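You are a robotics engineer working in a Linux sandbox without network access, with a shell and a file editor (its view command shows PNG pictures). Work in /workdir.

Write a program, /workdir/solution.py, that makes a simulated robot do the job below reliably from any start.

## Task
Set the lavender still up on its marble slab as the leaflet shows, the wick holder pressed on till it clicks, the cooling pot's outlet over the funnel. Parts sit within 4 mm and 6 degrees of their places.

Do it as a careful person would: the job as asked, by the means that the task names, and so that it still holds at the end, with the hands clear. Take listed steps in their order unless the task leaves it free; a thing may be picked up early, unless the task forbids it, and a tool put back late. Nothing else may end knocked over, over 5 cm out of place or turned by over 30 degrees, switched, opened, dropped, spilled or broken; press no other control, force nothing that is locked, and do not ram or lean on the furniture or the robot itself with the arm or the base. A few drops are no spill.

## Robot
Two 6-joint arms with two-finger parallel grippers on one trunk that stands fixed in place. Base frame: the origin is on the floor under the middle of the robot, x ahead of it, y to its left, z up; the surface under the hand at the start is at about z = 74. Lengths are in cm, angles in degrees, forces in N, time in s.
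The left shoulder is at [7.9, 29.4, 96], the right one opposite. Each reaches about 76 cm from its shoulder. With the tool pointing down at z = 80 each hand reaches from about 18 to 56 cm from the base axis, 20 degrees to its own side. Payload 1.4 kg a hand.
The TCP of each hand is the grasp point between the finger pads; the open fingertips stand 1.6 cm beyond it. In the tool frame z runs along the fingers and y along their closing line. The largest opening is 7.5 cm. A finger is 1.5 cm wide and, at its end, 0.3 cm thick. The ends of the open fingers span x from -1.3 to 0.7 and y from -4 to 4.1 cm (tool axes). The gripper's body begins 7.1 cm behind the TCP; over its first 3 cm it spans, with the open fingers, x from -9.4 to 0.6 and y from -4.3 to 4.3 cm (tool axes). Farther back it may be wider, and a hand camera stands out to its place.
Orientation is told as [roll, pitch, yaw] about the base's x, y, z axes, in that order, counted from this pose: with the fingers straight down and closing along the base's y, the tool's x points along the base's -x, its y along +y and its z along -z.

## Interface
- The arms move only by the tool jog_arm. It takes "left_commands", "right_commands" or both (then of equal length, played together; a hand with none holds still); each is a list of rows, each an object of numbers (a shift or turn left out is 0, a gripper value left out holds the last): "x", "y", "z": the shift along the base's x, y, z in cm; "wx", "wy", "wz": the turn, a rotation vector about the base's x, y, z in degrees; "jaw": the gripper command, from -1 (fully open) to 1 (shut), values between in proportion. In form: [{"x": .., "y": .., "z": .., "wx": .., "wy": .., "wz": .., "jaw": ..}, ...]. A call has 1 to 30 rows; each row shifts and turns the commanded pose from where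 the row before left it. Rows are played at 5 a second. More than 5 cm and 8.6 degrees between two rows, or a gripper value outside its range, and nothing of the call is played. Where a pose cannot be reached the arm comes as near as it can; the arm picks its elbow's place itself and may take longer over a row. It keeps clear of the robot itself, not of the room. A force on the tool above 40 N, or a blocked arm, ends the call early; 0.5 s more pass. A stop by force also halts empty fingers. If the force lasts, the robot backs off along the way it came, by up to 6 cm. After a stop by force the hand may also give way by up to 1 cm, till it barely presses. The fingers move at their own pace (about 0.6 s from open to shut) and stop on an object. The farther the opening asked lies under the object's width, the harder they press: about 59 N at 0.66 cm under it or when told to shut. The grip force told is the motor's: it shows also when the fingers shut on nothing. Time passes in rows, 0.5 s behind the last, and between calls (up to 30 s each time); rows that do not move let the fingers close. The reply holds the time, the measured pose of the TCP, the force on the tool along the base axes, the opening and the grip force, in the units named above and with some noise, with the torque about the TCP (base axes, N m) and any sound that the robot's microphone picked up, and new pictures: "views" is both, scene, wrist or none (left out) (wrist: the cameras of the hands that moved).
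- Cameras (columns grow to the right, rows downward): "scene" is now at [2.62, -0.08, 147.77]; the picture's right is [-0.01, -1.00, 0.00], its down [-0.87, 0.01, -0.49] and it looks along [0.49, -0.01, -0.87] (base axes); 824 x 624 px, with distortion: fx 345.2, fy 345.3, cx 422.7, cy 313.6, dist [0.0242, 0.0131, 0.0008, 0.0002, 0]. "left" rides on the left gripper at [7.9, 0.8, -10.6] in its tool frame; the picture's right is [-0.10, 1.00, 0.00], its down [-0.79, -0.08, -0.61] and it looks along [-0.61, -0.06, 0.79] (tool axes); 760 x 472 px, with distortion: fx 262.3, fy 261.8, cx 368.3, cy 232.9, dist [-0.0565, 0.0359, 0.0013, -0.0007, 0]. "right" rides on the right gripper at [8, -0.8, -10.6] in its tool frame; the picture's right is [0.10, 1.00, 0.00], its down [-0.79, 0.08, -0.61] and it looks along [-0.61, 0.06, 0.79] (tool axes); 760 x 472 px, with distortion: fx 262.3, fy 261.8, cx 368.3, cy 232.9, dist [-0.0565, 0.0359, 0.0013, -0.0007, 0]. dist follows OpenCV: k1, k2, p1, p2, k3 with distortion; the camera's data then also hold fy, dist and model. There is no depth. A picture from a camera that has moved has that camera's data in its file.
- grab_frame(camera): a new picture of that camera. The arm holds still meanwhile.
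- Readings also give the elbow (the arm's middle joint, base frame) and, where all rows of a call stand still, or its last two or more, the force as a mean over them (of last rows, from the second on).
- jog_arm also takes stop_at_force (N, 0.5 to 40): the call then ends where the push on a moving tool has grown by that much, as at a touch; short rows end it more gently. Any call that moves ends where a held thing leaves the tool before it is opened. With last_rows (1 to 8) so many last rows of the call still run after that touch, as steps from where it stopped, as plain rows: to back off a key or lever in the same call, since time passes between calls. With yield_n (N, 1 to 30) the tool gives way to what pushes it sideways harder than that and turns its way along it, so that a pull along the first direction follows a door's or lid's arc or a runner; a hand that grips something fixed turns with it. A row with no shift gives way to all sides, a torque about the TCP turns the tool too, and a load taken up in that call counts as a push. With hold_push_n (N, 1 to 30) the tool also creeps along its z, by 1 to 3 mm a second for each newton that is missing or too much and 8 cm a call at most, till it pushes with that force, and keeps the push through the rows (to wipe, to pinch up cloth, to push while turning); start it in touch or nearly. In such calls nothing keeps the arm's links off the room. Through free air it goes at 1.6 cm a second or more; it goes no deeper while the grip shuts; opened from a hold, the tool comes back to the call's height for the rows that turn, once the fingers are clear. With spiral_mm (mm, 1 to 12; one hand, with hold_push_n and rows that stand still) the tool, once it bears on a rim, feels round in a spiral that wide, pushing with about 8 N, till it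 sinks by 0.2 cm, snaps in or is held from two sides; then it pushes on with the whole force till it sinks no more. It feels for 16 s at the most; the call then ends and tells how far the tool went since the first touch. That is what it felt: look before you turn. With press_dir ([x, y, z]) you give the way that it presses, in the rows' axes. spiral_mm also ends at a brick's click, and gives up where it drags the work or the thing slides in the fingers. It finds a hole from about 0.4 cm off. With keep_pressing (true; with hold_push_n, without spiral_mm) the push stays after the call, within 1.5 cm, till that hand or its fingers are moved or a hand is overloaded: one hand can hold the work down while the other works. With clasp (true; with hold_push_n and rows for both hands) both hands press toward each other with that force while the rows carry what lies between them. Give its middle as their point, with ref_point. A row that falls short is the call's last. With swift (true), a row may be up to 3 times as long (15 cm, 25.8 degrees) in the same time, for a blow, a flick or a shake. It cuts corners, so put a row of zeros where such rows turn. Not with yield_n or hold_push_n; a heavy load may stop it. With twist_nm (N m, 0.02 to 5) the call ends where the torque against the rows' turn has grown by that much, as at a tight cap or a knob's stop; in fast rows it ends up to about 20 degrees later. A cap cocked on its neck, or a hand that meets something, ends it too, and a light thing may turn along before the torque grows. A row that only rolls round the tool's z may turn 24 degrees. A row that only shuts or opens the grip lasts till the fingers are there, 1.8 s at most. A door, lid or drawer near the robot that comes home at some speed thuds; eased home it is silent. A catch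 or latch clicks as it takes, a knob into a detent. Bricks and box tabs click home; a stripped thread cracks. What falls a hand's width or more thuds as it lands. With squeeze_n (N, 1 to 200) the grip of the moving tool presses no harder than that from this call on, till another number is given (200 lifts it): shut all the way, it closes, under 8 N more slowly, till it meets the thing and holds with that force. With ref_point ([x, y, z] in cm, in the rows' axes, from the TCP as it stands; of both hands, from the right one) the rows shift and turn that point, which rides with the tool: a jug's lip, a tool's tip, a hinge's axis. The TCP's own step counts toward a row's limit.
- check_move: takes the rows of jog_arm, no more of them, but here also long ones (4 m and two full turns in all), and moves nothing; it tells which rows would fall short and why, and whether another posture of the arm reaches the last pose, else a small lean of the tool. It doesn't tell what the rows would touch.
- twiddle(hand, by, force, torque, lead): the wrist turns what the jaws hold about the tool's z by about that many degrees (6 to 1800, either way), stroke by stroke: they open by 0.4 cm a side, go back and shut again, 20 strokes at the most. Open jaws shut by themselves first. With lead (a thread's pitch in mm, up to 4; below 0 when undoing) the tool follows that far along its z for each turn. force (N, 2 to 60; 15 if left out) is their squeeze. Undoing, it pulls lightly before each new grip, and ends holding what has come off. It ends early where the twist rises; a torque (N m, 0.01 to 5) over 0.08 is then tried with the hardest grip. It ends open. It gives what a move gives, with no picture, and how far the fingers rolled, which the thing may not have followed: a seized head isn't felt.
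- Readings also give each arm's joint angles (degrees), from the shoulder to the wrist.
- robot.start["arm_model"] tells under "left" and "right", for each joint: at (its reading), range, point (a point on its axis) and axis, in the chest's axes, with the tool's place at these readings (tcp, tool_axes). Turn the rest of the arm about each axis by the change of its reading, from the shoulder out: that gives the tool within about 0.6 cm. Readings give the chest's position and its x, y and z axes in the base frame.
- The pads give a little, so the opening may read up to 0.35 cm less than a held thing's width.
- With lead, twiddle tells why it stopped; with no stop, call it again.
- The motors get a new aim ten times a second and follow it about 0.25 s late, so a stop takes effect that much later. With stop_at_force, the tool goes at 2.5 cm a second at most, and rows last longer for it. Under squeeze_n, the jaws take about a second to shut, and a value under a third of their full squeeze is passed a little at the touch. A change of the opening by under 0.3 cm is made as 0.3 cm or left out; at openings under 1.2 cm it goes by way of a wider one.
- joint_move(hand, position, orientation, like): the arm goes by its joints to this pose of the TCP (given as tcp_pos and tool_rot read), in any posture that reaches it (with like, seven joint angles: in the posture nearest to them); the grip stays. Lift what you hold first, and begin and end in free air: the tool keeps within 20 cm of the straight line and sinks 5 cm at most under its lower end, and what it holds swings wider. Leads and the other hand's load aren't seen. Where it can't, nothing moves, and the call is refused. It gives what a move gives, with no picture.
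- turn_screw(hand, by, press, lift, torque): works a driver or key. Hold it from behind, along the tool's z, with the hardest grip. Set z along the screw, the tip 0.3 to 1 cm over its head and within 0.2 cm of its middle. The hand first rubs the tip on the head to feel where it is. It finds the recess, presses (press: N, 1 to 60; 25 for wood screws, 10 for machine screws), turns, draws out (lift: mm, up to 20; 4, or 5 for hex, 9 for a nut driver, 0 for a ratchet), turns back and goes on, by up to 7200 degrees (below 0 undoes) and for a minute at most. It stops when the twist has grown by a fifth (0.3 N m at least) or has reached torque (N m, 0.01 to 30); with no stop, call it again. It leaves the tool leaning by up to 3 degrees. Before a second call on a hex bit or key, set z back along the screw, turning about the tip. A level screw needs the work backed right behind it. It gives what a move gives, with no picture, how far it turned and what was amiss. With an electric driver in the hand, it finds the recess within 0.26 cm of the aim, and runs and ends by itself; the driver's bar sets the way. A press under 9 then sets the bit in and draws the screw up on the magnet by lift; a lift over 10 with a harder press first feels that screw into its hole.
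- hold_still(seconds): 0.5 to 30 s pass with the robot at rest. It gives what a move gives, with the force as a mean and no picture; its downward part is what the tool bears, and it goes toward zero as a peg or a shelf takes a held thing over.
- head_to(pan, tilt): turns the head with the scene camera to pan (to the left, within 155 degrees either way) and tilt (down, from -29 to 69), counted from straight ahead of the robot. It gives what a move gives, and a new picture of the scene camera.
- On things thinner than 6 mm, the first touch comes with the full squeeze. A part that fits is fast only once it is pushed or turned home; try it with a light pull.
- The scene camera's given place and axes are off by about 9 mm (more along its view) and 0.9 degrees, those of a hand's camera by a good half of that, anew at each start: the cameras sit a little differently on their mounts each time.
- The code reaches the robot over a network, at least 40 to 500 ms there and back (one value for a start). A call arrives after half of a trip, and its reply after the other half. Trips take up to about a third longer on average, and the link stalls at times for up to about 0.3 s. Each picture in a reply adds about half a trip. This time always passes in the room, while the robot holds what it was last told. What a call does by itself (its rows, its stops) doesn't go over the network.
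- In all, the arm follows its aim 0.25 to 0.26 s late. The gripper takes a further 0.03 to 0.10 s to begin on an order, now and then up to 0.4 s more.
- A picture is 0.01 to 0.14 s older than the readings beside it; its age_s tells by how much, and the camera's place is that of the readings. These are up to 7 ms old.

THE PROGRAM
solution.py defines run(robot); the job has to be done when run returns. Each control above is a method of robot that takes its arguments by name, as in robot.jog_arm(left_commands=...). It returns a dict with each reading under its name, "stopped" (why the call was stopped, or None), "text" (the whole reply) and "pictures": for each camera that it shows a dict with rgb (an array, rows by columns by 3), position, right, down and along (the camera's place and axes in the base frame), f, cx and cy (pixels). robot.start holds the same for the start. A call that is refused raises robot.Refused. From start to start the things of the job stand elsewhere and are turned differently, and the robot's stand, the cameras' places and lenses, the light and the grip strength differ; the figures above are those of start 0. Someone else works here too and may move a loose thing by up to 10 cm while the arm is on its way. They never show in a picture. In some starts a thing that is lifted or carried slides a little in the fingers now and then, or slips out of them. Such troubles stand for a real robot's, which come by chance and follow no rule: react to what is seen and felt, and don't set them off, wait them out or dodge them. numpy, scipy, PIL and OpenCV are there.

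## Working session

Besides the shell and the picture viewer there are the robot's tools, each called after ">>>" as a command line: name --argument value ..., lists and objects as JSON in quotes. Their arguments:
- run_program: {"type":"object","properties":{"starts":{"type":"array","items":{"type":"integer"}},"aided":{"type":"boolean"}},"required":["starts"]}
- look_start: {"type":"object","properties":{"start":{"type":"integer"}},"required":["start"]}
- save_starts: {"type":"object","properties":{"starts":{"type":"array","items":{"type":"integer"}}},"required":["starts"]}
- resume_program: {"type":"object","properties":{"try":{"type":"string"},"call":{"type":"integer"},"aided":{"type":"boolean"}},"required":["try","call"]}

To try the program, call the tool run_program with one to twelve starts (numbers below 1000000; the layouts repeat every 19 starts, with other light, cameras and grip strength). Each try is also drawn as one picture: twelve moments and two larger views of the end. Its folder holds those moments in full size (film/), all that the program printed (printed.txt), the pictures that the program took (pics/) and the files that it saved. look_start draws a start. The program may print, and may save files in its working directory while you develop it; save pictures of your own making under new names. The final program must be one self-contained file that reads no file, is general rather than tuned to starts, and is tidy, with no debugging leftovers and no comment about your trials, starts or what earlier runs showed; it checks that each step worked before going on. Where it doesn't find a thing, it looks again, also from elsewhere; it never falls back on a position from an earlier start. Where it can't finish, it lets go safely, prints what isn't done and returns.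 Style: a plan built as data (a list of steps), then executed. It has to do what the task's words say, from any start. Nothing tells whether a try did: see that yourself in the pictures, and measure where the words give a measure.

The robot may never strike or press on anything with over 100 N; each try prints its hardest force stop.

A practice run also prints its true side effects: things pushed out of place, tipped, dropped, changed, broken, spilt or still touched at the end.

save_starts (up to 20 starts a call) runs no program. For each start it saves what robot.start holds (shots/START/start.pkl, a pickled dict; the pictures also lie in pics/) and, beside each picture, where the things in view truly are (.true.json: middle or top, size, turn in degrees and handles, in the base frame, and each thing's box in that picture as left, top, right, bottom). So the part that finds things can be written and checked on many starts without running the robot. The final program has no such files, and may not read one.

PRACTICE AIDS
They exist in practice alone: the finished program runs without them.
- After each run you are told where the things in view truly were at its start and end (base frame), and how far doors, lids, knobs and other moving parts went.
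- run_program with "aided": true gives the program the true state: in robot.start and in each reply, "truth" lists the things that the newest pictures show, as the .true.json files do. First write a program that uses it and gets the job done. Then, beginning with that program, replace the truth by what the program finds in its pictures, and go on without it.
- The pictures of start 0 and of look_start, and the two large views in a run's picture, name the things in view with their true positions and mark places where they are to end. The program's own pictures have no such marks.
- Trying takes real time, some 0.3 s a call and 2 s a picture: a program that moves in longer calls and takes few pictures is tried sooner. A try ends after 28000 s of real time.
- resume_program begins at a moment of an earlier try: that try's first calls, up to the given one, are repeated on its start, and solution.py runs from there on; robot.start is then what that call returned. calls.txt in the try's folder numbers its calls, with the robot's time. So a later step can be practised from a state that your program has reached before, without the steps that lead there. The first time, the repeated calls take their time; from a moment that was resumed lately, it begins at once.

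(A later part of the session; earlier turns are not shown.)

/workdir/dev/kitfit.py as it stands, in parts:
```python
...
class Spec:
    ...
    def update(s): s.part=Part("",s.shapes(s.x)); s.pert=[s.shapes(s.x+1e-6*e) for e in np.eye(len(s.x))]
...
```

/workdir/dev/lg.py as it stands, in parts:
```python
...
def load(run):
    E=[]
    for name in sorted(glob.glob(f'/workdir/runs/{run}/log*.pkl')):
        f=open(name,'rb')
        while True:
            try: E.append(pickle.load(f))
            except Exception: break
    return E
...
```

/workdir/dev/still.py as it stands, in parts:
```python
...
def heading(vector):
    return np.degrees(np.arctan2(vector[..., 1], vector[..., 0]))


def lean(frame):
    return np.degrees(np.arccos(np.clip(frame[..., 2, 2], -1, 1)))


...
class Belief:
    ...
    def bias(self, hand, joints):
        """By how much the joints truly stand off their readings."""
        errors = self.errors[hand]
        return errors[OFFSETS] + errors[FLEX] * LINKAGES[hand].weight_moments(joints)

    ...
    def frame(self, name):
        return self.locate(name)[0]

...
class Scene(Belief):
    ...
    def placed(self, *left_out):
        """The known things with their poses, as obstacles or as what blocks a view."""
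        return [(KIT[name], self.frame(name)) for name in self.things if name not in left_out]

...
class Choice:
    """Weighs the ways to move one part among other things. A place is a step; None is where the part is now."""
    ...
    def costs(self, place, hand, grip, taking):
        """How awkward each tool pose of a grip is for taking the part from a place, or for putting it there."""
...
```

```bash
cd /workdir/dev; sed -n 440,530p /tmp/l67.txt | cut -c1-260; echo; sed -n 465,490p /tmp/l86.txt | cut -c1-260
```

```text
274 t687 r3144 attempt/place/carry/go/travel 18r  [ 45.51  -4.87 104.14] F [-0. -0.  0.] w 1.5 
   load 1.01
   see274 dom59 pip51 | true-dom [ 0.3 -6.4  5.4] err [ 0.18 -0.01  0.02] tilt 0/0.4
275 t690 r3158 attempt/place/lower/glide 5r  [ 45.59  -5.09 102.68] F [5. 4. 2.] w 1.5 
   load 1.00
   see275 dom55 pip50 | true-dom [ 0.3 -6.5  3.9] err [0.21 0.01 0.01] tilt 0/0.2
276 t692 r3169 attempt/place/lower/poise/trim/trim 3r  [ 45.34  -5.21 102.44] F [4. 4. 1.] w 1.5 
277 t694 r3174 attempt/place/lower/poise/trim/trim 3r  [ 45.33  -5.16 102.45] F [ 0.  2. -1.] w 1.5 
278 t695 r3179 attempt/place/lower/poise/trim/trim 3r  [ 45.41  -5.32 102.49] F [ 2.  2. -0.] w 1.5 
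279 t696 r3186 attempt/place/lower/sink/trim/trim 3r  [ 45.53  -5.27 101.68] F [-1. -2. -1.] w 1.5 
280 t698 r3201 attempt/place/lower/sink/trim/trim 3r  [ 45.57  -5.18 101.54] F [-1. -1.  1.] w 1.5 
281 t699 r3214 attempt/place/lower/sink/trim/trim 3r  [ 45.7   -5.15 101.31] F [-4. -2.  0.] w 1.5 
282 t701 r3231 attempt/place/lower/sink/glide 4r  [ 45.64  -5.22 100.97] F [3. 4. 2.] w 1.5 
283 t702 r3243 attempt/place/lower/look 1r  [ 45.64  -5.22 100.97] F [4. 5. 1.] w 1.5 
   see283 dom52 the45 pip56 | true-dom [ 0.3 -6.7  2.3] err [ 0.13  0.06 -0.05] tilt 1/0.4
284 t704 r3285 attempt/place/release/push 4r  [ 45.65  -5.2  100.92] F [1. 4. 0.] w 1.5 
285 t706 r3295 attempt/place/release/set_opening 1r  [ 45.65  -5.21 100.92] F [2. 2. 0.] w 3.6 
286 t708 r3304 attempt/place/release/glide 7r  [ 45.64  -5.23 105.38] F [-4. -4. -2.] w 3.6 
   see286 dom57 pip57 | true-dom [ 0.3 -6.7  2.1] err [0.19 0.07 0.04] tilt 0/0.2
287 t712 r3321 attempt/slide/take_hold/go/catch_up 0r  [ 45.68  -5.19 105.39] F [-5. -3. -3.] w 3.6 
288 t716 r3337 attempt/slide/take_hold/go/travel 17r  [ 63.66 -36.22  83.99] F [ 1. -0.  2.] w 4.5 
   see288 the59 pip70 | true-sla [ 30.5 -25.1   0.1] err [0.26 0.19 0.  ] tilt 0/0.0
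289 t719 r3349 attempt/slide/take_hold/glide 8r  [ 63.37 -36.    79.72] F [ 0. -0.  2.] w 4.5 
   see289 pip70 | true-sla [ 30.5 -25.1   0.1] err [0.27 0.19 0.01] tilt 0/0.0
290 t722 r3358 attempt/slide/take_hold/glide 4r  [ 63.45 -35.88  79.09] F [ 0. -1.  3.] w 4.5 
291 t723 r3362 attempt/slide/take_hold/trim 3r  [ 63.06 -35.86  78.86] F [-1. -1. -1.] w 4.5 
292 t724 r3367 attempt/slide/take_hold/set_opening 1r {'squeeze_n': 60.0} [ 63.02 -35.81  78.84] F [ 2. -1.  0.] w 2.5 
293 t729 r3392 attempt/slide/glide 21r  [ 54.44 -35.44  78.81] F [ 5.  1. -2.] w 2.5 
294 t730 r3400 attempt/slide/release/set_opening 1r  [ 54.44 -35.37  78.77] F [-1.  0. -0.] w 4.5 
295 t733 r3409 attempt/slide/release/glide 7r  [ 54.35 -35.34  83.41] F [ 0.  0. -3.] w 4.5 
   see295 fun82 the64 pip77 | true-sla [ 30.5 -25.1   0.1] err [0.26 0.19 0.  ] tilt 0/0.0
PLAN thermometer onto pipe right cost 11.7 pitch 60
296 t746 r3466 attempt/pick/take_hold/go/catch_up 0r  [ 54.52 -35.39  83.72] F [ 0.  0. -2.] w 4.5 
297 t750 r3479 attempt/pick/take_hold/go/travel 13r  [ 76.94 -38.99  82.63] F [-0. -0.  1.] w 4.99 
   see297 the54 | true-sla [ 30.5 -25.1   0.1] err [ 0.3   0.35 -0.  ] tilt 0/0.0
298 t753 r3492 attempt/pick/take_hold/glide 9r  [ 76.32 -38.66  77.17] F [-7.  1.  2.] w 4.99 
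   see298 the59 | true-sla [ 30.5 -25.1   0.1] err [ 0.37  0.28 -0.  ] tilt 0/0.0
299 t755 r3501 attempt/pick/take_hold/glide 4r  [ 76.4  -38.54  76.56] F [-7.  1.  3.] w 4.99 
300 t756 r3506 attempt/pick/take_hold/trim 3r  [ 76.47 -38.32  76.63] F [-4.  0.  0.] w 4.99 
301 t758 r3510 attempt/pick/take_hold/trim 3r  [ 76.06 -38.41  75.68] F [-6.  1.  5.] w 4.99 
302 t759 r3515 attempt/pick/take_hold/trim 3r  [ 76.28 -38.19  75.93] F [-4.  2.  2.] w 4.99 
303 t761 r3524 attempt/pick/take_hold/set_opening 1r {'squeeze_n': 22} [ 76.28 -38.19  75.92] F [-5.  1.  3.] w 2.92 
304 t763 r3537 attempt/pick/glide 8r  [ 76.61 -38.25  81.08] F [ 3. -1. -2.] w 2.91 
   load 0.27
   see304 the72 | true-sla [ 30.8 -24.9   5.1] err [ 0.49 -0.01 -0.03] tilt 3/3.8
305 t766 r3552 attempt/place/carry/go/travel 20r  [ 74.04 -31.93  99.27] F [ 1. -1.  0.] w 0.46 heard: thud stopped in row 5 (right hand): the held thing left the tool; the commanded pose is now the measured one
PRINT Trouble with the thermometer: stopped in row 5 (right hand): the held thing left the tool; the commanded pose is now the measured one.
306 t768 r3556 attempt/recover/withdraw/set_opening 1r  [ 74.06 -31.9   99.27] F [-1.  0. -0.] w 5.07 
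307 t770 r3564 attempt/recover/withdraw/lift/glide 6r  [ 74.46 -31.88 106.27] F [1. 0. 2.] w 5.07 
308 t770 r3566 attempt/find/search_from_head/park/go/catch_up 0r  [ 74.34 -31.93 105.66] F [-2.  0.  2.] w 5.07 
309 t774 r3580 attempt/find/search_from_head/park/go/travel 17r  [ 25.26 -48.02 100.04] F [ 4. -3.  2.] w 5.07 
310 t776 r3585 attempt/find/search_from_head 0r  [ 25.25 -48.01 100.03] F [ 4. -2.  2.] w 5.07 
   see310 lea67 sla53 pip54 pip83 pot41 coi57 boi71 tri46 dom54 ped24 fla56 fun42 | true-sla [ 30.6 -26.2   0.1] err [-76.38  40.02 -73.01] tilt 180/122.0
311 t779 r3597 attempt/find/track_down/close_views/peer/go/catch_up 0r  [ 25.18 -47.98 100.02] F [ 4. -1.  2.] w 5.07 
312 t782 r3609 attempt/find/track_down/close_views/peer/go/travel 13r  [ 35.68 -13.67  91.2 ] F [4. 2. 0.] w 7.47 
   see312 sla46 pip34 pot52 pip74 coi37 boi61 tri45 ped53 fla43 fun48 | true-sla [ 30.6 -26.2   0.1] err [-76.38  40.01 -73.01] tilt 180/122.0
313 t784 r3617 attempt/find/track_down/close_views/peer/go/catch_up 0r  [ 35.68 -13.67  91.21] F [4. 2. 1.] w 7.47 
314 t789 r3634 attempt/find/track_down/close_views/peer/go/travel 20r  [ 48.86 -26.87  91.53] F [-6.  2. -2.] w 7.47 
   see314 sla60 pip45 pot54 coi52 fla46 col40 dom59 fun61 | true-sla [ 30.6 -26.2   0.1] err [-76.38  40.   -73.02] tilt 180/122.0
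315 t804 r3695 attempt/find/track_down/close_views/peer/park/go/catch_up 0r  [ 48.98 -26.95  91.53] F [-5.  1. -0.] w 7.47 
316 t809 r3711 attempt/find/track_down/close_views/peer/park/go/travel 21r  [ 25.08 -47.95 100.03] F [ 4. -3.  0.] w 7.47 
317 t810 r3714 attempt/find/track_down/close_views/peer/go/catch_up 0r  [ 25.   -48.02 100.03] F [ 4. -3.  2.] w 7.47 
318 t815 r3729 attempt/find/track_down/close_views/peer/go/travel 17r  [ 36.35 -12.23  85.07] F [ 1. -1.  2.] w 7.47 
   see318 sla46 pot58 pip77 boi58 tri38 ped50 fla38 bur52 fun44 | true-sla [ 30.6 -26.2   0.1] err [-76.38  40.   -73.02] tilt 180/122.0
319 t816 r3735 attempt/find/track_down/close_views/peer/park/go/catch_up 0r  [ 36.36 -12.26  85.05] F [-0. -1.  2.] w 7.47 
320 t820 r3746 attempt/find/track_down/close_views/peer/park/go/travel 14r  [ 25.04 -47.98  99.96] F [-2.  3. -2.] w 7.47 
321 t821 r3750 attempt/find/track_down/close_views/peer/go/catch_up 0r  [ 24.16  47.81 100.28] F [-1. -0. -1.] w 4.28 
322 t825 r3766 attempt/find/track_down/close_views/peer/go/travel 19r  [38.16 -0.66 92.66] F [0. 0. 3.] w 7.47 
   see322 sla53 pip46 boi54 tri49 col43 pot48 dom50 coi42 pip82 | true-sla [ 30.6 -26.2   0.1] err [-76.37  39.99 -73.02] tilt 180/122.0
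323 t841 r3825 attempt/find/track_down/close_views/peer/park/go/catch_up 0r  [38.07 -0.59 92.4 ] F [0. 1. 2.] w 7.47 
324 t846 r3836 attempt/find/track_down/close_views/peer/park/go/travel 18r  [ 25.14  47.84 100.09] F [ 0. -0. -3.] w 7.47 
325 t847 r3838 attempt/find/track_down/close_views/peer/go/catch_up 0r  [ 25.1  -48.07 100.08] F [-2.  2. -1.] w 7.47 
326 t850 r3850 attempt/find/track_down/close_views/peer/go/travel 14r  [ 63.78 -38.92  89.89] F [-9.  2. -1.] w 7.47 
   see326  | true-sla [ 30.6 -26.2   0.1] err [-76.37  39.99 -73.02] tilt 180/122.0
PRINT Trouble with the thermometer: no arm can take the thermometer to its place.
327 t854 r3863 attempt/find/search_from_head/park/go/catch_up 0r  [ 63.85 -38.96  89.95] F [-5.  1. -2.] w 7.47 
328 t858 r3872 attempt/find/search_from_head/park/go/travel 13r  [ 25.19 -48.02 100.05] F [ 3. -3.  2.] w 7.47 
329 t859 r3877 attempt/find/search_from_head 0r  [ 25.17 -48.02 100.05] F [ 4. -3.  2.] w 7.47 
   see329 lea68 sla53 pip54 pip84 pot40 coi58 boi71 tri46 dom54 ped25 fla57 fun42 | true-sla [ 30.6 -26.2   0.1] err [-0.02  0.25  0.04] tilt 180/179.0
330 t862 r3887 attempt/find/track_down/close_views/peer/go/catch_up 0r  [ 25.15 -48.   100.05] F [ 3. -2.  1.] w 7.47 
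331 t865 r3898 attempt/find/track_down/close_views/peer/go/travel 13r  [ 35.52 -13.58  91.34] F [ 3.  2. -0.] w 7.47 
   see331 sla45 pip41 pot51 pip75 boi61 tri43 ped52 fla40 fun47 | true-sla [ 30.6 -26.2   0.1] err [-0.02  0.25  0.04] tilt 180/179.0
332 t867 r3904 attempt/find/track_down/close_views/peer/go/catch_up 0r  [ 35.57 -13.55  91.36] F [3. 2. 1.] w 7.47 
333 t872 r3919 attempt/find/track_down/close_views/peer/go/travel 22r  [ 48.8  -26.93  91.52] F [-5.  2. -2.] w 7.47 
   see333 sla61 pip46 pot50 coi52 fla50 col38 dom46 fun65 | true-sla [ 30.6 -26.2   0.1] err [-0.02  0.24  0.04] tilt 180/179.0
334 t886 r3957 attempt/find/track_down/close_views/peer/go/catch_up 0r  [ 48.87 -27.02  91.52] F [-4.  2. -0.] w 7.47 
335 t890 r3966 attempt/find/track_down/close_views/peer/go/travel 17r  [ 63.03 -39.29  91.  ] F [-7.  1. -1.] w 7.47 
   see335  | true-sla [ 30.6 -26.2   0.1] err [-0.02  0.24  0.04] tilt 180/179.0
PRINT Trouble with the thermometer: no arm can take the thermometer to its place.
336 t894 r3979 attempt/find/search_from_head/park/go/catch_up 0r  [ 63.12 -39.33  91.02] F [-5.  1. -0.] w 7.47 
337 t898 r3986 attempt/find/search_from_head/park/go/travel 13r  [ 25.12 -48.06 100.09] F [ 5. -3.  1.] w 7.47 

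   see289 dom51 the30 pip48 | true-dom [ 0.2 -6.4  4.1] err [-0.2   0.02 -0.05] tilt 1/0.3
290 t733 r3333 attempt/place/lower/poise/trim/trim 3r  [ 45.62  -5.21 102.3 ] F [2. 2. 2.] w 1.49 
291 t734 r3340 attempt/place/lower/poise/trim/trim 3r  [ 45.63  -5.26 102.49] F [ 3.  2. -1.] w 1.49 
292 t735 r3347 attempt/place/lower/poise/trim/trim 3r  [ 45.63  -5.23 102.47] F [ 2.  2. -1.] w 1.49 
293 t737 r3354 attempt/place/lower/sink/trim/trim 3r  [ 45.66  -5.13 101.89] F [-1. -1. -0.] w 1.49 
294 t738 r3362 attempt/place/lower/sink/trim/trim 3r  [ 45.79  -5.22 101.82] F [-2.  0. -1.] w 1.49 
295 t739 r3373 attempt/place/lower/sink/trim/trim 3r  [ 45.82  -5.09 101.21] F [-2. -2. -2.] w 1.49 
296 t741 r3393 attempt/place/lower/sink/glide 3r  [ 45.55  -5.15 101.03] F [5. 4. 0.] w 1.49 
297 t742 r3407 attempt/place/lower/look 1r  [ 45.55  -5.15 101.04] F [4. 2. 1.] w 1.49 
   see297 dom45 the27 pip43 | true-dom [ 0.3 -6.8  2.2] err [-0.02 -0.02 -0.07] tilt 1/0.2
298 t744 r3445 attempt/place/release/push 4r  [ 45.53  -5.17 101.  ] F [ 4.  3. -0.] w 1.49 
299 t746 r3462 attempt/place/release/set_opening 1r  [ 45.55  -5.2  100.98] F [-1.  1. -1.] w 3.6 
300 t748 r3471 attempt/place/release/glide 7r  [ 45.54  -5.18 105.61] F [-4. -4. -4.] w 3.6 
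   see300 dom46 the21 pip50 | true-dom [ 0.3 -6.8  2.1] err [-0.14 -0.01 -0.  ] tilt 0/0.4
PRINT Trouble with the thermometer: no arm can take the thermometer to its place.
301 t751 r3486 attempt/find/search_from_head/park/go/catch_up 0r  [ 45.56  -5.16 105.64] F [-3. -3. -3.] w 3.6 
302 t755 r3498 attempt/find/search_from_head/park/go/travel 15r  [ 25.04 -47.92 100.03] F [ 5. -2.  2.] w 3.6 
303 t756 r3504 attempt/find/search_from_head 0r  [ 25.02 -47.91 100.03] F [ 4. -3.  1.] w 3.6 
   see303 sla48 lea3 pip55 pip79 pot42 coi56 boi58 tri40 col26 dom48 fla45 fun41 | true-sla [ 30.5 -25.1   0.1] err [-3.79 30.01  0.05] tilt 0/0.0
304 t759 r3514 attempt/find/track_down/close_views/peer/go/catch_up 0r  [ 24.94 -47.91  99.99] F [ 3. -2.  2.] w 3.6 
305 t763 r3527 attempt/find/track_down/close_views/peer/go/travel 13r  [ 35.98 -13.42  91.03] F [4. 3. 1.] w 7.5 
   see305 sla41 pot39 coi27 pip65 boi44 tri24 ped42 fla27 fun32 | true-sla [ 30.5 -25.1   0.1] err [-3.8  30.02  0.04] tilt 0/0.0
306 t764 r3533 attempt/find/track_down/close_views/peer/go/catch_up 0r  [ 35.96 -13.43  91.05] F [4. 3. 1.] w 7.5 
307 t770 r3554 attempt/find/track_down/close_views/peer/go/travel 22r  [ 49.28 -27.35  91.63] F [-6.  1. -3.] w 7.5 
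   see307 pip37 pot31 coi38 fla28 fun46/8 dom45 | true-sla [ 30.5 -25.1   0.1] err [-3.8  30.02  0.05] tilt 0/0.0
308 t784 r3611 attempt/find/track_down/close_views/peer/go/catch_up 0r  [ 49.4  -27.39  91.6 ] F [-4.  0.  0.] w 7.5 
```

```bash
cd /workdir/dev; export OMP_NUM_THREADS=1 OPENBLAS_NUM_THREADS=1; cat > a10.py <<'E'
from lg import *
for run,n in (('039_start86',300),('039_start67',286),('039_start86',345)):
    E=load(run); e=[e for e in E if e[0]=='see' and e[1]<=n and 'thermometer' in pickle.loads(e[5]).things][-1]; sc=pickle.loads(e[5]); sc.tried=[]
    T={}
    for x in E:
        if x[0]=='see' and x[1]<=n: T.update(x[9])
    print(run,e[1],'believed',sc.frame('thermometer')[:3,3].round(2),'true',T['thermometer']['centre'],'slab',sc.frame('slab')[:3,3].round(2),T['slab']['centre'])
    print(' bias',sc.bias('right',sc.postures['right'][0]).round(2),'shift',sc.errors['right'][BASE].round(2))
    rng=np.random.default_rng(0)
    for gone in ((),('pipe rest',)):
        c=Choice(sc,'thermometer',sc.placed('thermometer',*gone))
        for g in KIT['thermometer'].grips:
            cost=c.costs(None,'right',g,True); i=np.unravel_index(cost.argmin(),cost.shape)
            P=PITCHES[PITCHES==PITCHES.clip(*g.pitches)]
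            print('  ',gone,g.tips,g.meagre,cost.min().round(1),'pitch',P[i[0]],'az',AZIMUTHS[i[1]],np.isfinite(cost).sum())
E
python a10.py; cat src/20_arm.py
```

```text
039_start86 300 believed [72.54 -6.98 74.  ] true [76.6, -38.8, 75.1] slab [ 46.15 -13.39  74.  ] [46.1, -13.7, 75.0]
 bias [ 0.6  -1.35  1.05 -2.3  -0.9  -0.24] shift [-0.64 -0.32  0.18]
   () 0.7 0 inf pitch -30.0 az 0.0 0
   () 1.45 1 inf pitch -30.0 az 0.0 0
   () 1.8 1 inf pitch -30.0 az 0.0 0
   () 1.45 2 inf pitch -30.0 az 0.0 0
   ('pipe rest',) 0.7 0 inf pitch -30.0 az 0.0 0
   ('pipe rest',) 1.45 1 inf pitch -30.0 az 0.0 0
   ('pipe rest',) 1.8 1 inf pitch -30.0 az 0.0 0
   ('pipe rest',) 1.45 2 inf pitch -30.0 az 0.0 0
039_start67 286 believed [ 77.65 -38.09  73.96] true [76.6, -38.8, 75.1] slab [ 46.65 -13.46  74.01] [46.1, -13.7, 75.0]
 bias [ 0.5  -0.58  0.11 -1.92 -1.1  -0.08] shift [-0.39 -0.37  0.14]
   () 0.7 0 inf pitch -30.0 az 0.0 0
   () 1.45 1 inf pitch -30.0 az 0.0 0
   () 1.8 1 inf pitch -30.0 az 0.0 0
   () 1.45 2 inf pitch -30.0 az 0.0 0
   ('pipe rest',) 0.7 0 inf pitch -30.0 az 0.0 0
   ('pipe rest',) 1.45 1 13.0 pitch 58.0 az 355.0 1
   ('pipe rest',) 1.8 1 10.7 pitch 59.5 az 355.0 7
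   ('pipe rest',) 1.45 2 12.8 pitch 58.0 az 355.0 4
039_start86 300 believed [72.54 -6.98 74.  ] true [76.6, -38.8, 75.1] slab [ 46.15 -13.39  74.  ] [46.1, -13.7, 75.0]
 bias [ 0.6  -1.35  1.05 -2.3  -0.9  -0.24] shift [-0.64 -0.32  0.18]
   () 0.7 0 inf pitch -30.0 az 0.0 0
   () 1.45 1 inf pitch -30.0 az 0.0 0
   () 1.8 1 inf pitch -30.0 az 0.0 0
   () 1.45 2 inf pitch -30.0 az 0.0 0
   ('pipe rest',) 0.7 0 inf pitch -30.0 az 0.0 0
   ('pipe rest',) 1.45 1 inf pitch -30.0 az 0.0 0
   ('pipe rest',) 1.8 1 inf pitch -30.0 az 0.0 0
   ('pipe rest',) 1.45 2 inf pitch -30.0 az 0.0 0
# ---------------------------------------------------------------------------------- arm model

SIDES = {"left": 1, "right": -1}
JOINT_LOW = np.array([-143, -83, 25, -84, 8, -113])
JOINT_HIGH = np.array([168, 113, 165, 84, 172, 113])
STRAIGHT_AHEAD = np.array([0, 0, 90, 0, 90, 0])
POINTING_DOWN = np.diag([-1.0, 1.0, -1.0])
# Each link that weighs on the joints: its number, its middle in the straight-ahead posture, and its newtons.
LINK_WEIGHTS = ((1, (2, 0, 13), 14), (2, (14, 0, 30), 10), (3, (32, 0, 35), 4.5), (4, (34, 0, 32), 4),
                (5, (42, 0, 31.5), 7))
WIDEST = 7.5
PAD = np.array([-0.2, 0, 0.9])
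FINGERTIP = np.array([(0.7, 0, 1.85), (-0.55, 0, 1.85)])
MOUNTS = {"left": pose((7.95, 0.78, -10.59), rotation((-0.4964, -0.5471, 1.6018))),
          "right": pose((7.97, -0.76, -10.58), rotation((-0.5333, -0.4837, 1.4157)))}
# One finger's outline as its camera sees it: x, y outward from the pad, z in the tool frame.
FINGER = np.array([(-4.8, 0.02, -4.2), (-1.6, 0, 0.47), (-0.52, 0, 1.58), (0.48, 0, 1.56),
                   (0.57, 0.21, 1.49), (0.6, 0.68, -1.24), (0.58, 1.89, -4.07)])


def aim(azimuth, pitch):
    """Tool axes with a level closing line, leaning by pitch from straight down toward azimuth."""
    return about(UP, azimuth) @ about((0, -1, 0), pitch) @ POINTING_DOWN


def drawn_back(tools, distance, axial):
    """Tool poses drawn back along the fingers, or else straight up."""
    return tools @ pose(-np.multiply.outer(distance, UP)) if axial else raised(tools, distance)


def finger_spheres():
    rows = []
    for z in (1.65, 1.05, 0.3, -0.5, -1.4, -2.4, -3.5, -4.7, -6.0):
        radius = np.interp(z, (-6.0, -4.1, -1.3, 1.5), (1.5, 1.05, 0.42, 0.17))
        front, back = 0.7 - radius, np.interp(z, (-6.5, 0.4, 1.6), (-8.3, -1.5, -0.4)) + radius
        count = int((front - back) / max(0.6, 1.5 * radius)) + 2
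        rows += [(x, radius, z, radius) for x in np.linspace(front, back, count)]
    return np.array(rows)


class Linkage:
    """The nominal kinematics of one arm, and spheres that fill its links."""

    def __init__(self, hand):
        self.side = side = SIDES[hand]
        self.base = np.array([6, 30 * side, 96.0])
        self.pivots = self.base + [(0, 0, 0), (2, 0, 0), (2, 0, 26.4), (26.5, 0, 32.4), *[(33.9, 0, 32.4)] * 2]
        self.axes = np.array([(0, 0, -side), (0, 1, 0), (0, 1, 0), (0, 1, 0), (0, 0, side), (-side, 0, 0)], float)
        self.tip = pose(self.base + (50.53, 0, 28), np.array([[0, 0, 1], [0, 1, 0], [-1, 0, 0.0]]))
        self.limbs = [(1, [(2, 0, z, 5) for z in (8, 14, 20)] + [(2, 0, 26.4, 6.5)]),
                      (2, [(x, 0, 32.4, 4.2) for x in (4, 9, 14, 18, 22, 26.5)]),
                      (3, [(33.9, 0, 39.4, 4.7), (30, 0, 36, 3)]),
                      (4, [(33.9, 0, 32.4, 4.0)])]
        camera = apply(MOUNTS[hand], np.array(list(product((-0.5, 0.5), (-0.5, 0.5), (-1.55, -0.55)))))
        stalk = np.linspace(camera.mean(0), (-2, 0, -13.5), 8)[1:]
        body = [(x, y, -8.4, 1.9) for x in (-1, -4.4, -7.8) for y in (-2.9, 0, 2.9)]
        self.hand = np.array(body + [(-4.4, 0, -11, 3.4), (-4.4, 0, -13.8, 3.4)]
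                             + [(*point, 0.62) for point in np.vstack([camera, stalk])])
        self.finger = finger_spheres()
        self.limb_count = sum(len(rows) for _, rows in self.limbs)

    def frames(self, joints):
        """How each link has moved from the straight-ahead posture."""
        result, frame = [], np.eye(4)
        for pivot, axis, angle in zip(self.pivots, self.axes, np.moveaxis(joints - STRAIGHT_AHEAD, -1, 0)):
            turn = about(axis, angle)
            frame = frame @ pose(pivot - turn @ pivot, turn)
            result.append(frame)
        return result

    def tool(self, joints):
        return self.frames(joints)[-1] @ self.tip

    def jacobian(self, joints, point):
        """The motion of a point that rides with the tool, for each degree of each joint."""
        frames = np.array(self.frames(joints))
        axes = np.einsum("jab,jb->ja", frames[:, :3, :3], self.axes)
        pivots = apply(frames, self.pivots[:, None])[:, 0]
        return np.radians(np.c_[np.cross(axes, point - pivots), axes].T)

    def weight_moments(self, joints):
        """The torque of the arm's own weight on each joint, in N m."""
        frames = self.frames(joints)
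        return sum(-weight / 100 * np.degrees(self.jacobian(joints, apply(frames[k], self.base + at)[0])[2])
                   * (np.arange(6) <= k) for k, at, weight in LINK_WEIGHTS)

    def solve(self, tools):
        """The joint angles for tool poses; NaN where they are out of reach."""
        x, z = tools[..., :3, 0], tools[..., :3, 2]
        wrist = tools[..., :3, 3] - 16.63 * z - 4.4 * x - self.base
        azimuth = heading(wrist)
        axes = about(UP, -azimuth) @ tools[..., :3, :3]
        swing = np.degrees(np.arcsin(np.clip(axes[..., 1, 2], -1, 1)))
        dip = np.arctan2(-axes[..., 2, 2], axes[..., 0, 2])
        rest = about(UP, -swing) @ about((0, 1, 0), -np.degrees(dip)) @ axes
        roll = np.degrees(np.arctan2(rest[..., 1, 0], -rest[..., 2, 0]))
        out, up = norm(wrist[..., :2]) - 2 - 7.4 * np.cos(dip), wrist[..., 2] + 7.4 * np.sin(dip)
        upper, lower = 26.4, np.hypot(24.5, 6)
        cosine = (out ** 2 + up ** 2 - upper ** 2 - lower ** 2) / (2 * upper * lower)
        bend = np.arccos(np.where(abs(cosine) <= 1, cosine, np.nan))
        shoulder = np.degrees(np.arctan2(out, up) - np.arctan2(lower * np.sin(bend), upper + lower * np.cos(bend)))
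        elbow = np.degrees(bend + np.arctan2(6, 24.5))
        return np.stack([-self.side * azimuth, shoulder, elbow, np.degrees(dip) - shoulder - elbow + 90,
                         90 + self.side * swing, -self.side * roll], axis=-1)

    def spheres(self, joints, opening, load=np.zeros((0, 3))):
        """Centres and radii: first the fingers, then a load given in the tool frame, hand, arm."""
        frames = self.frames(joints)
        finger = self.finger + [0, opening / 2, 0, 0]
        riding = np.vstack([finger, finger * [1, -1, 1, 1], np.c_[load, np.zeros(len(load))], self.hand])
        groups = [(frames[-1] @ self.tip, riding)]
        groups += [(frames[link], np.array(rows) + np.r_[self.base, 0]) for link, rows in self.limbs]
        return (np.concatenate([apply(frame, rows[:, :3]) for frame, rows in groups], axis=-2),
                np.concatenate([rows[:, 3] for _, rows in groups]))


def joint_room(joints):
    """Degrees left to the nearest joint limit; negative where a pose is out of reach."""
    return np.nan_to_num(np.minimum(joints - JOINT_LOW, JOINT_HIGH - joints).min(-1), nan=-1)


LINKAGES = {hand: Linkage(hand) for hand in SIDES}
```

```bash
cd /workdir/dev; export OMP_NUM_THREADS=1 OPENBLAS_NUM_THREADS=1; grep -n "see" /tmp/l86.txt | head -14 | cut -c1-200; cat sv.py; cat src/45_find.py
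```

```text
6:   see5 sla63 lea4 pip78 pip49 pot56 coi38 tri52 boi49 ped59 sie48 dom48 col38 fla42 bur44 wic55
9:   see7 sla60 tri60 pip72 boi52 sie69 pip42 dom46 col34 ped55 bur52 fla41
12:   see9 col46
15:   see11 sla64 pip59 pot48 pip39 ped52 coi39 fla33 wic65
18:   see13 sla56 tri59 sie64 pot56 dom48 the36
23:   see17 sla53 pip66 pip40 pot33 ped51 tri29 boi39 fla33 sie31 fun44 dom23 bur33 the23
26:   see19 pip70 pip35 pot47 fun50
29:   see21 tri25 boi31 sie30 dom23 col32 bur30 the21 wic55
32:   see23 sla53 ped48 coi36 tri36 boi35 fun37
38:   see27 bur62 | true-sla [-2.8 54.2  0.6] err [2.91 0.57 0.01] tilt 0/0.0
40:   see28 bur47 | true-sla [-2.8 54.2  0.6] err [2.94 0.55 0.01] tilt 0/0.0
45:   see31 bur63 | true-sla [-2.9 54.2  4.9] err [3.06 0.56 0.12] tilt 0/0.6
48:   see32 sla46 pot41 ped68 fla31 the17 wic66 bur60 | true-sla [-0.2 10.   4.4] err [ 0.59 -0.06  0.02] tilt 1/0.9
51:   see33 sla46 pot47 ped64 fla30 the20 wic58 bur67 | true-sla [-0.4  9.3  3.2] err [0.5  0.01 0.01] tilt 0/0.2
from lg import *
def draw(e,names=None,crop=None,k=1.0):
    p=pic(e); v=View(p); F=e[8]; v.eye=F[e[3]]; im=(255*(p['rgb']/255)**.75).astype('uint8'); im=cv2.resize(im,None,fx=k,fy=k,interpolation=cv2.INTER_CUBIC)
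    if e[3]!='head': h=e[3].split()[0]; v.mask_fingers(F[h],pickle.loads(e[5]).openings[h])
    for n in F:
        if n in KIT and (names is None or n in names):
            o=Outline(v,KIT[n],F[n],[(KIT[m],F[m]) for m in F if m in KIT and m!=n])
            if len(o.rows):
                for q in o.drawn(F[n])[0]: cv2.circle(im,tuple(int(x) for x in ((q+.5)*k-.5)*16),12,(0,255,0),-1,cv2.LINE_AA,4)
    if crop: im=im[int(crop[1]*k):int(crop[3]*k),int(crop[0]*k):int(crop[2]*k)]
    im=np.ascontiguousarray(im[::-1,::-1] if e[3]!='head' else im); cv2.putText(im,f'{e[1]} {e[2]}',(5,18),0,.55,(255,255,0),1); return im
if __name__=='__main__':
    ims=[]; C={}
    for a in sys.argv[1:]:
        run,ns=a.split(':'); E=load(run)
        for n in ns.split(','):
            for e in E:
                if e[0]=='see' and e[1]==int(n.rstrip('wn')): ims.append(cv2.resize(draw(e,() if 'n' in n else None),(560,420),interpolation=cv2.INTER_AREA) if 'w' in n or e[3]=='head' else draw(e,() if 'n' in n else None,crop=(168,40,568,340),k=1.4))
    save('../pics/a.png',ims,3 if len(ims)>4 else 2)


# ------------------------------------------------------------------- finding parts on the table

LARGE = ("slab", "leaflet", "pipe rest")
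LIKELY = 0.95
# What tells the yaw of a nearly round part: a line along its spout or post, the gap to the free space
# beside that, and its paints.
FINS = {"pot": (np.linspace((3.9, 0, 1.88), (7.0, 0, 1.72), 12), 0.85, ("brass", "copper")),
        "trivet": (np.linspace((2.85, 2.85, 1.3), (2.85, 2.85, 4.5), 12), 1.3, ("black",))}


def table_spots(view):
    """A grid of points on as much of the table top as the view shows."""
    top = view.paint("table") > 0.5
    top = cv2.morphologyEx(top.astype(np.uint8), cv2.MORPH_OPEN, np.ones((7, 7), np.uint8))
    spots = np.array(list(product(np.arange(20, 92, 0.7), np.arange(-64, 64, 0.7), [TABLE])))
    spots = spots[view.shows(spots)]
    pieces = cv2.connectedComponents(cv2.dilate(top, np.ones((11, 11), np.uint8)))[1] * top
    middle = view.sample(pieces.astype(np.float32), np.round(view.pixels(spots[abs(spots[:, 1]) < 35])))
    if not middle.any():
        return spots[:0]
    piece = np.bincount(middle[middle > 0].astype(int)).argmax()
    cv2.fillConvexPoly(top, cv2.convexHull(cv2.findNonZero((pieces == piece).astype(np.uint8))), 2)
    return spots[view.sample(top, view.pixels(spots)) == 2]


def likeness(view, part, frame, reach):
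    """The best score of a part near a pose on the table, and the pose that has it."""
    outline = Outline(view, part, frame)
    if outline.share < 0.35:
        return 0.0, frame
    score = outline.overlap(frame, reach) * min(1, outline.share + 0.3) + paint_score(view, part, frame, reach)
    (shift,), (height,) = summits(score, 1)
    mark = apply(frame, part.mark)
    return height, pose(view.meeting(view.pixels(mark) + shift, mark[0, 2])[0] - mark[0]) @ frame


def open_spots(view, spots, things):
    """Which of the spots are neither taken up nor hidden by things."""
    keep = np.ones(len(spots), bool)
    for part, frame in things:
        keep &= ~part.hides(local(frame, spots + UP), local(frame, view.eye[:3, 3]))
        keep &= part.distance(local(frame, spots + 0.9 * UP)) > 0.2
    return keep


def candidates(view, spots, part, rest, yaws, paint, count=30):
    """Likely poses of a part that rests in a given way where a paint shows, with their scores."""
    if not len(spots):
        return []
    spacing = np.clip(0.55 * part.radius, 2, 10)
    scale = view.focal[0] / np.median(norm(spots - view.eye[:3, 3]))
    paint = cv2.GaussianBlur(paint, (0, 0), 0.25 * min(part.radius, 15) * scale + 0.5)
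    amounts = view.sample(paint, view.pixels(spots + apply(rest, part.mark)))
    seeds = []
    while amounts.max() > 0.2 and len(seeds) < count:
        seeds.append(spots[amounts.argmax()])
        amounts[norm(spots - seeds[-1]) < 1.5 * spacing] = 0

    def best(frame, turns, reach):
        mark = apply(frame, part.mark)[0]
        turned = standing(mark, np.array(turns, float)) @ pose(-mark) @ frame
        return max((likeness(view, part, each, reach) for each in turned), key=first)

    reach = min(int(0.9 * spacing * scale), REACH)
    found = sorted((best(pose(seed) @ rest, yaws, reach) for seed in seeds), key=first)[-8:]
    if len(yaws) > 1:
        found = [best(frame, (-8, -4, 0, 4, 8), reach // 2 + 1) for _, frame in found]
    return [best(frame, (-4, -2, 0, 2, 4) if len(yaws) > 1 else (0,), reach // 2 + 1) for _, frame in found]


def yaws_to_try(name):
    if name == "leaflet":
        return range(-120, -59, 12)
    period = KIT[name].period
    return range(0, period or 1, 20 if name in LARGE else period // 3 or 1)


def fin_scores(view, name, frame, others):
    """How plainly a part's spout or posts show if it is turned by 0, 2, 4 ... degrees; below 0 where they don't."""
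    part, (line, gap, paints), eye = KIT[name], FINS[name], view.eye[:3, 3]
    points = apply(frame @ standing((0, 0, 0), np.arange(0, 360, 2.0)), line)
    across = gap * unit(np.cross(points[:, -1:] - points[:, :1], points - eye))
    colour = np.max([view.paint(paint) for paint in paints], axis=0)
    on, left, right = (view.sample(colour, view.pixels(points + k * across)) for k in (0, 1, -1))
    points = points.reshape(-1, 3)
    seen = view.shows(points)
    for body, place in [(part.shapes[0], frame), *others]:
        seen &= ~body.hides(local(place, points), local(place, eye))
    scores = ((on - 0.2) * (1 - np.maximum(left, right)) * seen.reshape(on.shape)).mean(1)
    nearness = min(1, 30 / norm(eye - frame[:3, 3]))
    return nearness * gaussian_filter1d(scores.reshape(-1, part.period // 2).mean(0), 1.5, mode="wrap")


def on_its_rest(view, rest):
    """The pose of the pipe, which can turn about the post of its rest."""
    frames = rest @ standing(PIPE_AT_REST.seat, np.array(PIPE_TURNS, float))
    scores = [likeness(view, KIT["pipe"], frame, 3)[0] for frame in frames]
    return frames[np.argmax(scores + 0.3 * np.equal(PIPE_TURNS, 0))]


def survey(view, names, known):
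    """The poses of the named parts that stand on the table in a view, clear of the known things.

    The large things are found first. The small parts then share the likely places out.
    """
    spots, found = table_spots(view), {}

    def share_out(group):
        places, scores, frames = [], np.zeros((len(group), 8 * len(group))), {}
        things = [(KIT[name], frame) for name, frame in {**known, **found}.items()]
        free = spots[open_spots(view, spots, things)]
        for row, name in enumerate(group):
            part, least = KIT[name], LIKELY * (0.6 if name == "leaflet" else 1)
            for score, frame in candidates(view, free, part, part.resting(), yaws_to_try(name), view.paint(part.paint)):
                spot = apply(frame, part.mark) * LEVEL + TABLE * UP
                column = next((k for k, at in enumerate(places) if norm(at - spot) < 2.8), len(places))
                places += [spot] * (column == len(places))
                if score > max(least, scores[row, column]) and open_spots(view, spot, things):
                    scores[row, column], frames[row, column] = score, frame
        found.update({group[row]: frames[row, column] for row, column in zip(*linear_sum_assignment(-scores))
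                      if (row, column) in frames})

    for name in LARGE:
        if name in names:
            share_out([name])
    if "pipe" in names and "pipe rest" in {**known, **found}:
        found["pipe"] = on_its_rest(view, {**known, **found}["pipe rest"])
    share_out([name for name in names if name not in (*LARGE, "pipe")])
    for name in found.keys() & FINS.keys():
        found[name] = found[name] @ standing((0, 0, 0), 2.0 * fin_scores(view, name, found[name], []).argmax())
    return found
```

```bash
cd /workdir/dev; export OMP_NUM_THREADS=1 OPENBLAS_NUM_THREADS=1; cat > a11.py <<'E'
from lg import *
E=load(sys.argv[1]); name=sys.argv[2]; last=None
for e in E:
    if e[0]=='see':
        F=e[8]; cur=tuple(F[name][:3,3].round(0)) if name in F else None
        if cur!=last: print(e[1],e[3],cur, name in F and round(heading(F[name][:3,0])), name in F and round(lean(F[name])),e[7].get(name), name in e[9] and e[9][name]['centre']); last=cur
E
python a11.py 039_start86 thermometer; python a11.py 039_start86 leaflet
```

```text
13 left camera (np.float64(71.0), np.float64(-8.0), np.float64(74.0)) 0 0 (np.float64(0.360616899689382), np.float64(0.41918084513998266), np.float64(0.9999999999583333)) [76.6, -38.8, 75.1]
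17 right camera (np.float64(72.0), np.float64(-8.0), np.float64(74.0)) 0 0 (np.float64(0.23410359421395946), np.float64(0.18932573043780695), np.float64(0.9999999999545455)) [76.6, -38.8, 75.1]
119 right camera (np.float64(72.0), np.float64(-7.0), np.float64(74.0)) 0 0 None [76.6, -38.8, 75.1]
288 right camera (np.float64(73.0), np.float64(-7.0), np.float64(74.0)) 0 0 (np.float64(0.3628695998937226), np.float64(0.8359189280791357), np.float64(0.9999999999514563)) [76.6, -38.8, 75.1]
332 head (np.float64(72.0), np.float64(-7.0), np.float64(74.0)) -2 41 None [76.6, -38.8, 75.1]
363 head (np.float64(73.0), np.float64(-7.0), np.float64(74.0)) -2 37 None [76.6, -38.8, 75.1]
390 head (np.float64(72.0), np.float64(-8.0), np.float64(74.0)) -7 40 None [76.6, -38.8, 75.1]
415 head (np.float64(74.0), np.float64(-12.0), np.float64(74.0)) -4 34 None [76.6, -38.8, 75.1]
474 head (np.float64(72.0), np.float64(-8.0), np.float64(74.0)) -5 43 None [76.6, -38.8, 75.1]
5 head (np.float64(101.0), np.float64(-68.0), np.float64(74.0)) -102 0 (np.float64(0.03767822147340112), np.float64(1.5759701758941755), np.float64(0.9199999999959112)) False
```

```bash
cd /workdir/dev; export OMP_NUM_THREADS=1 OPENBLAS_NUM_THREADS=1; python sv.py 039_start86:5,13w,19w,303
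```

```text
(no output)
```

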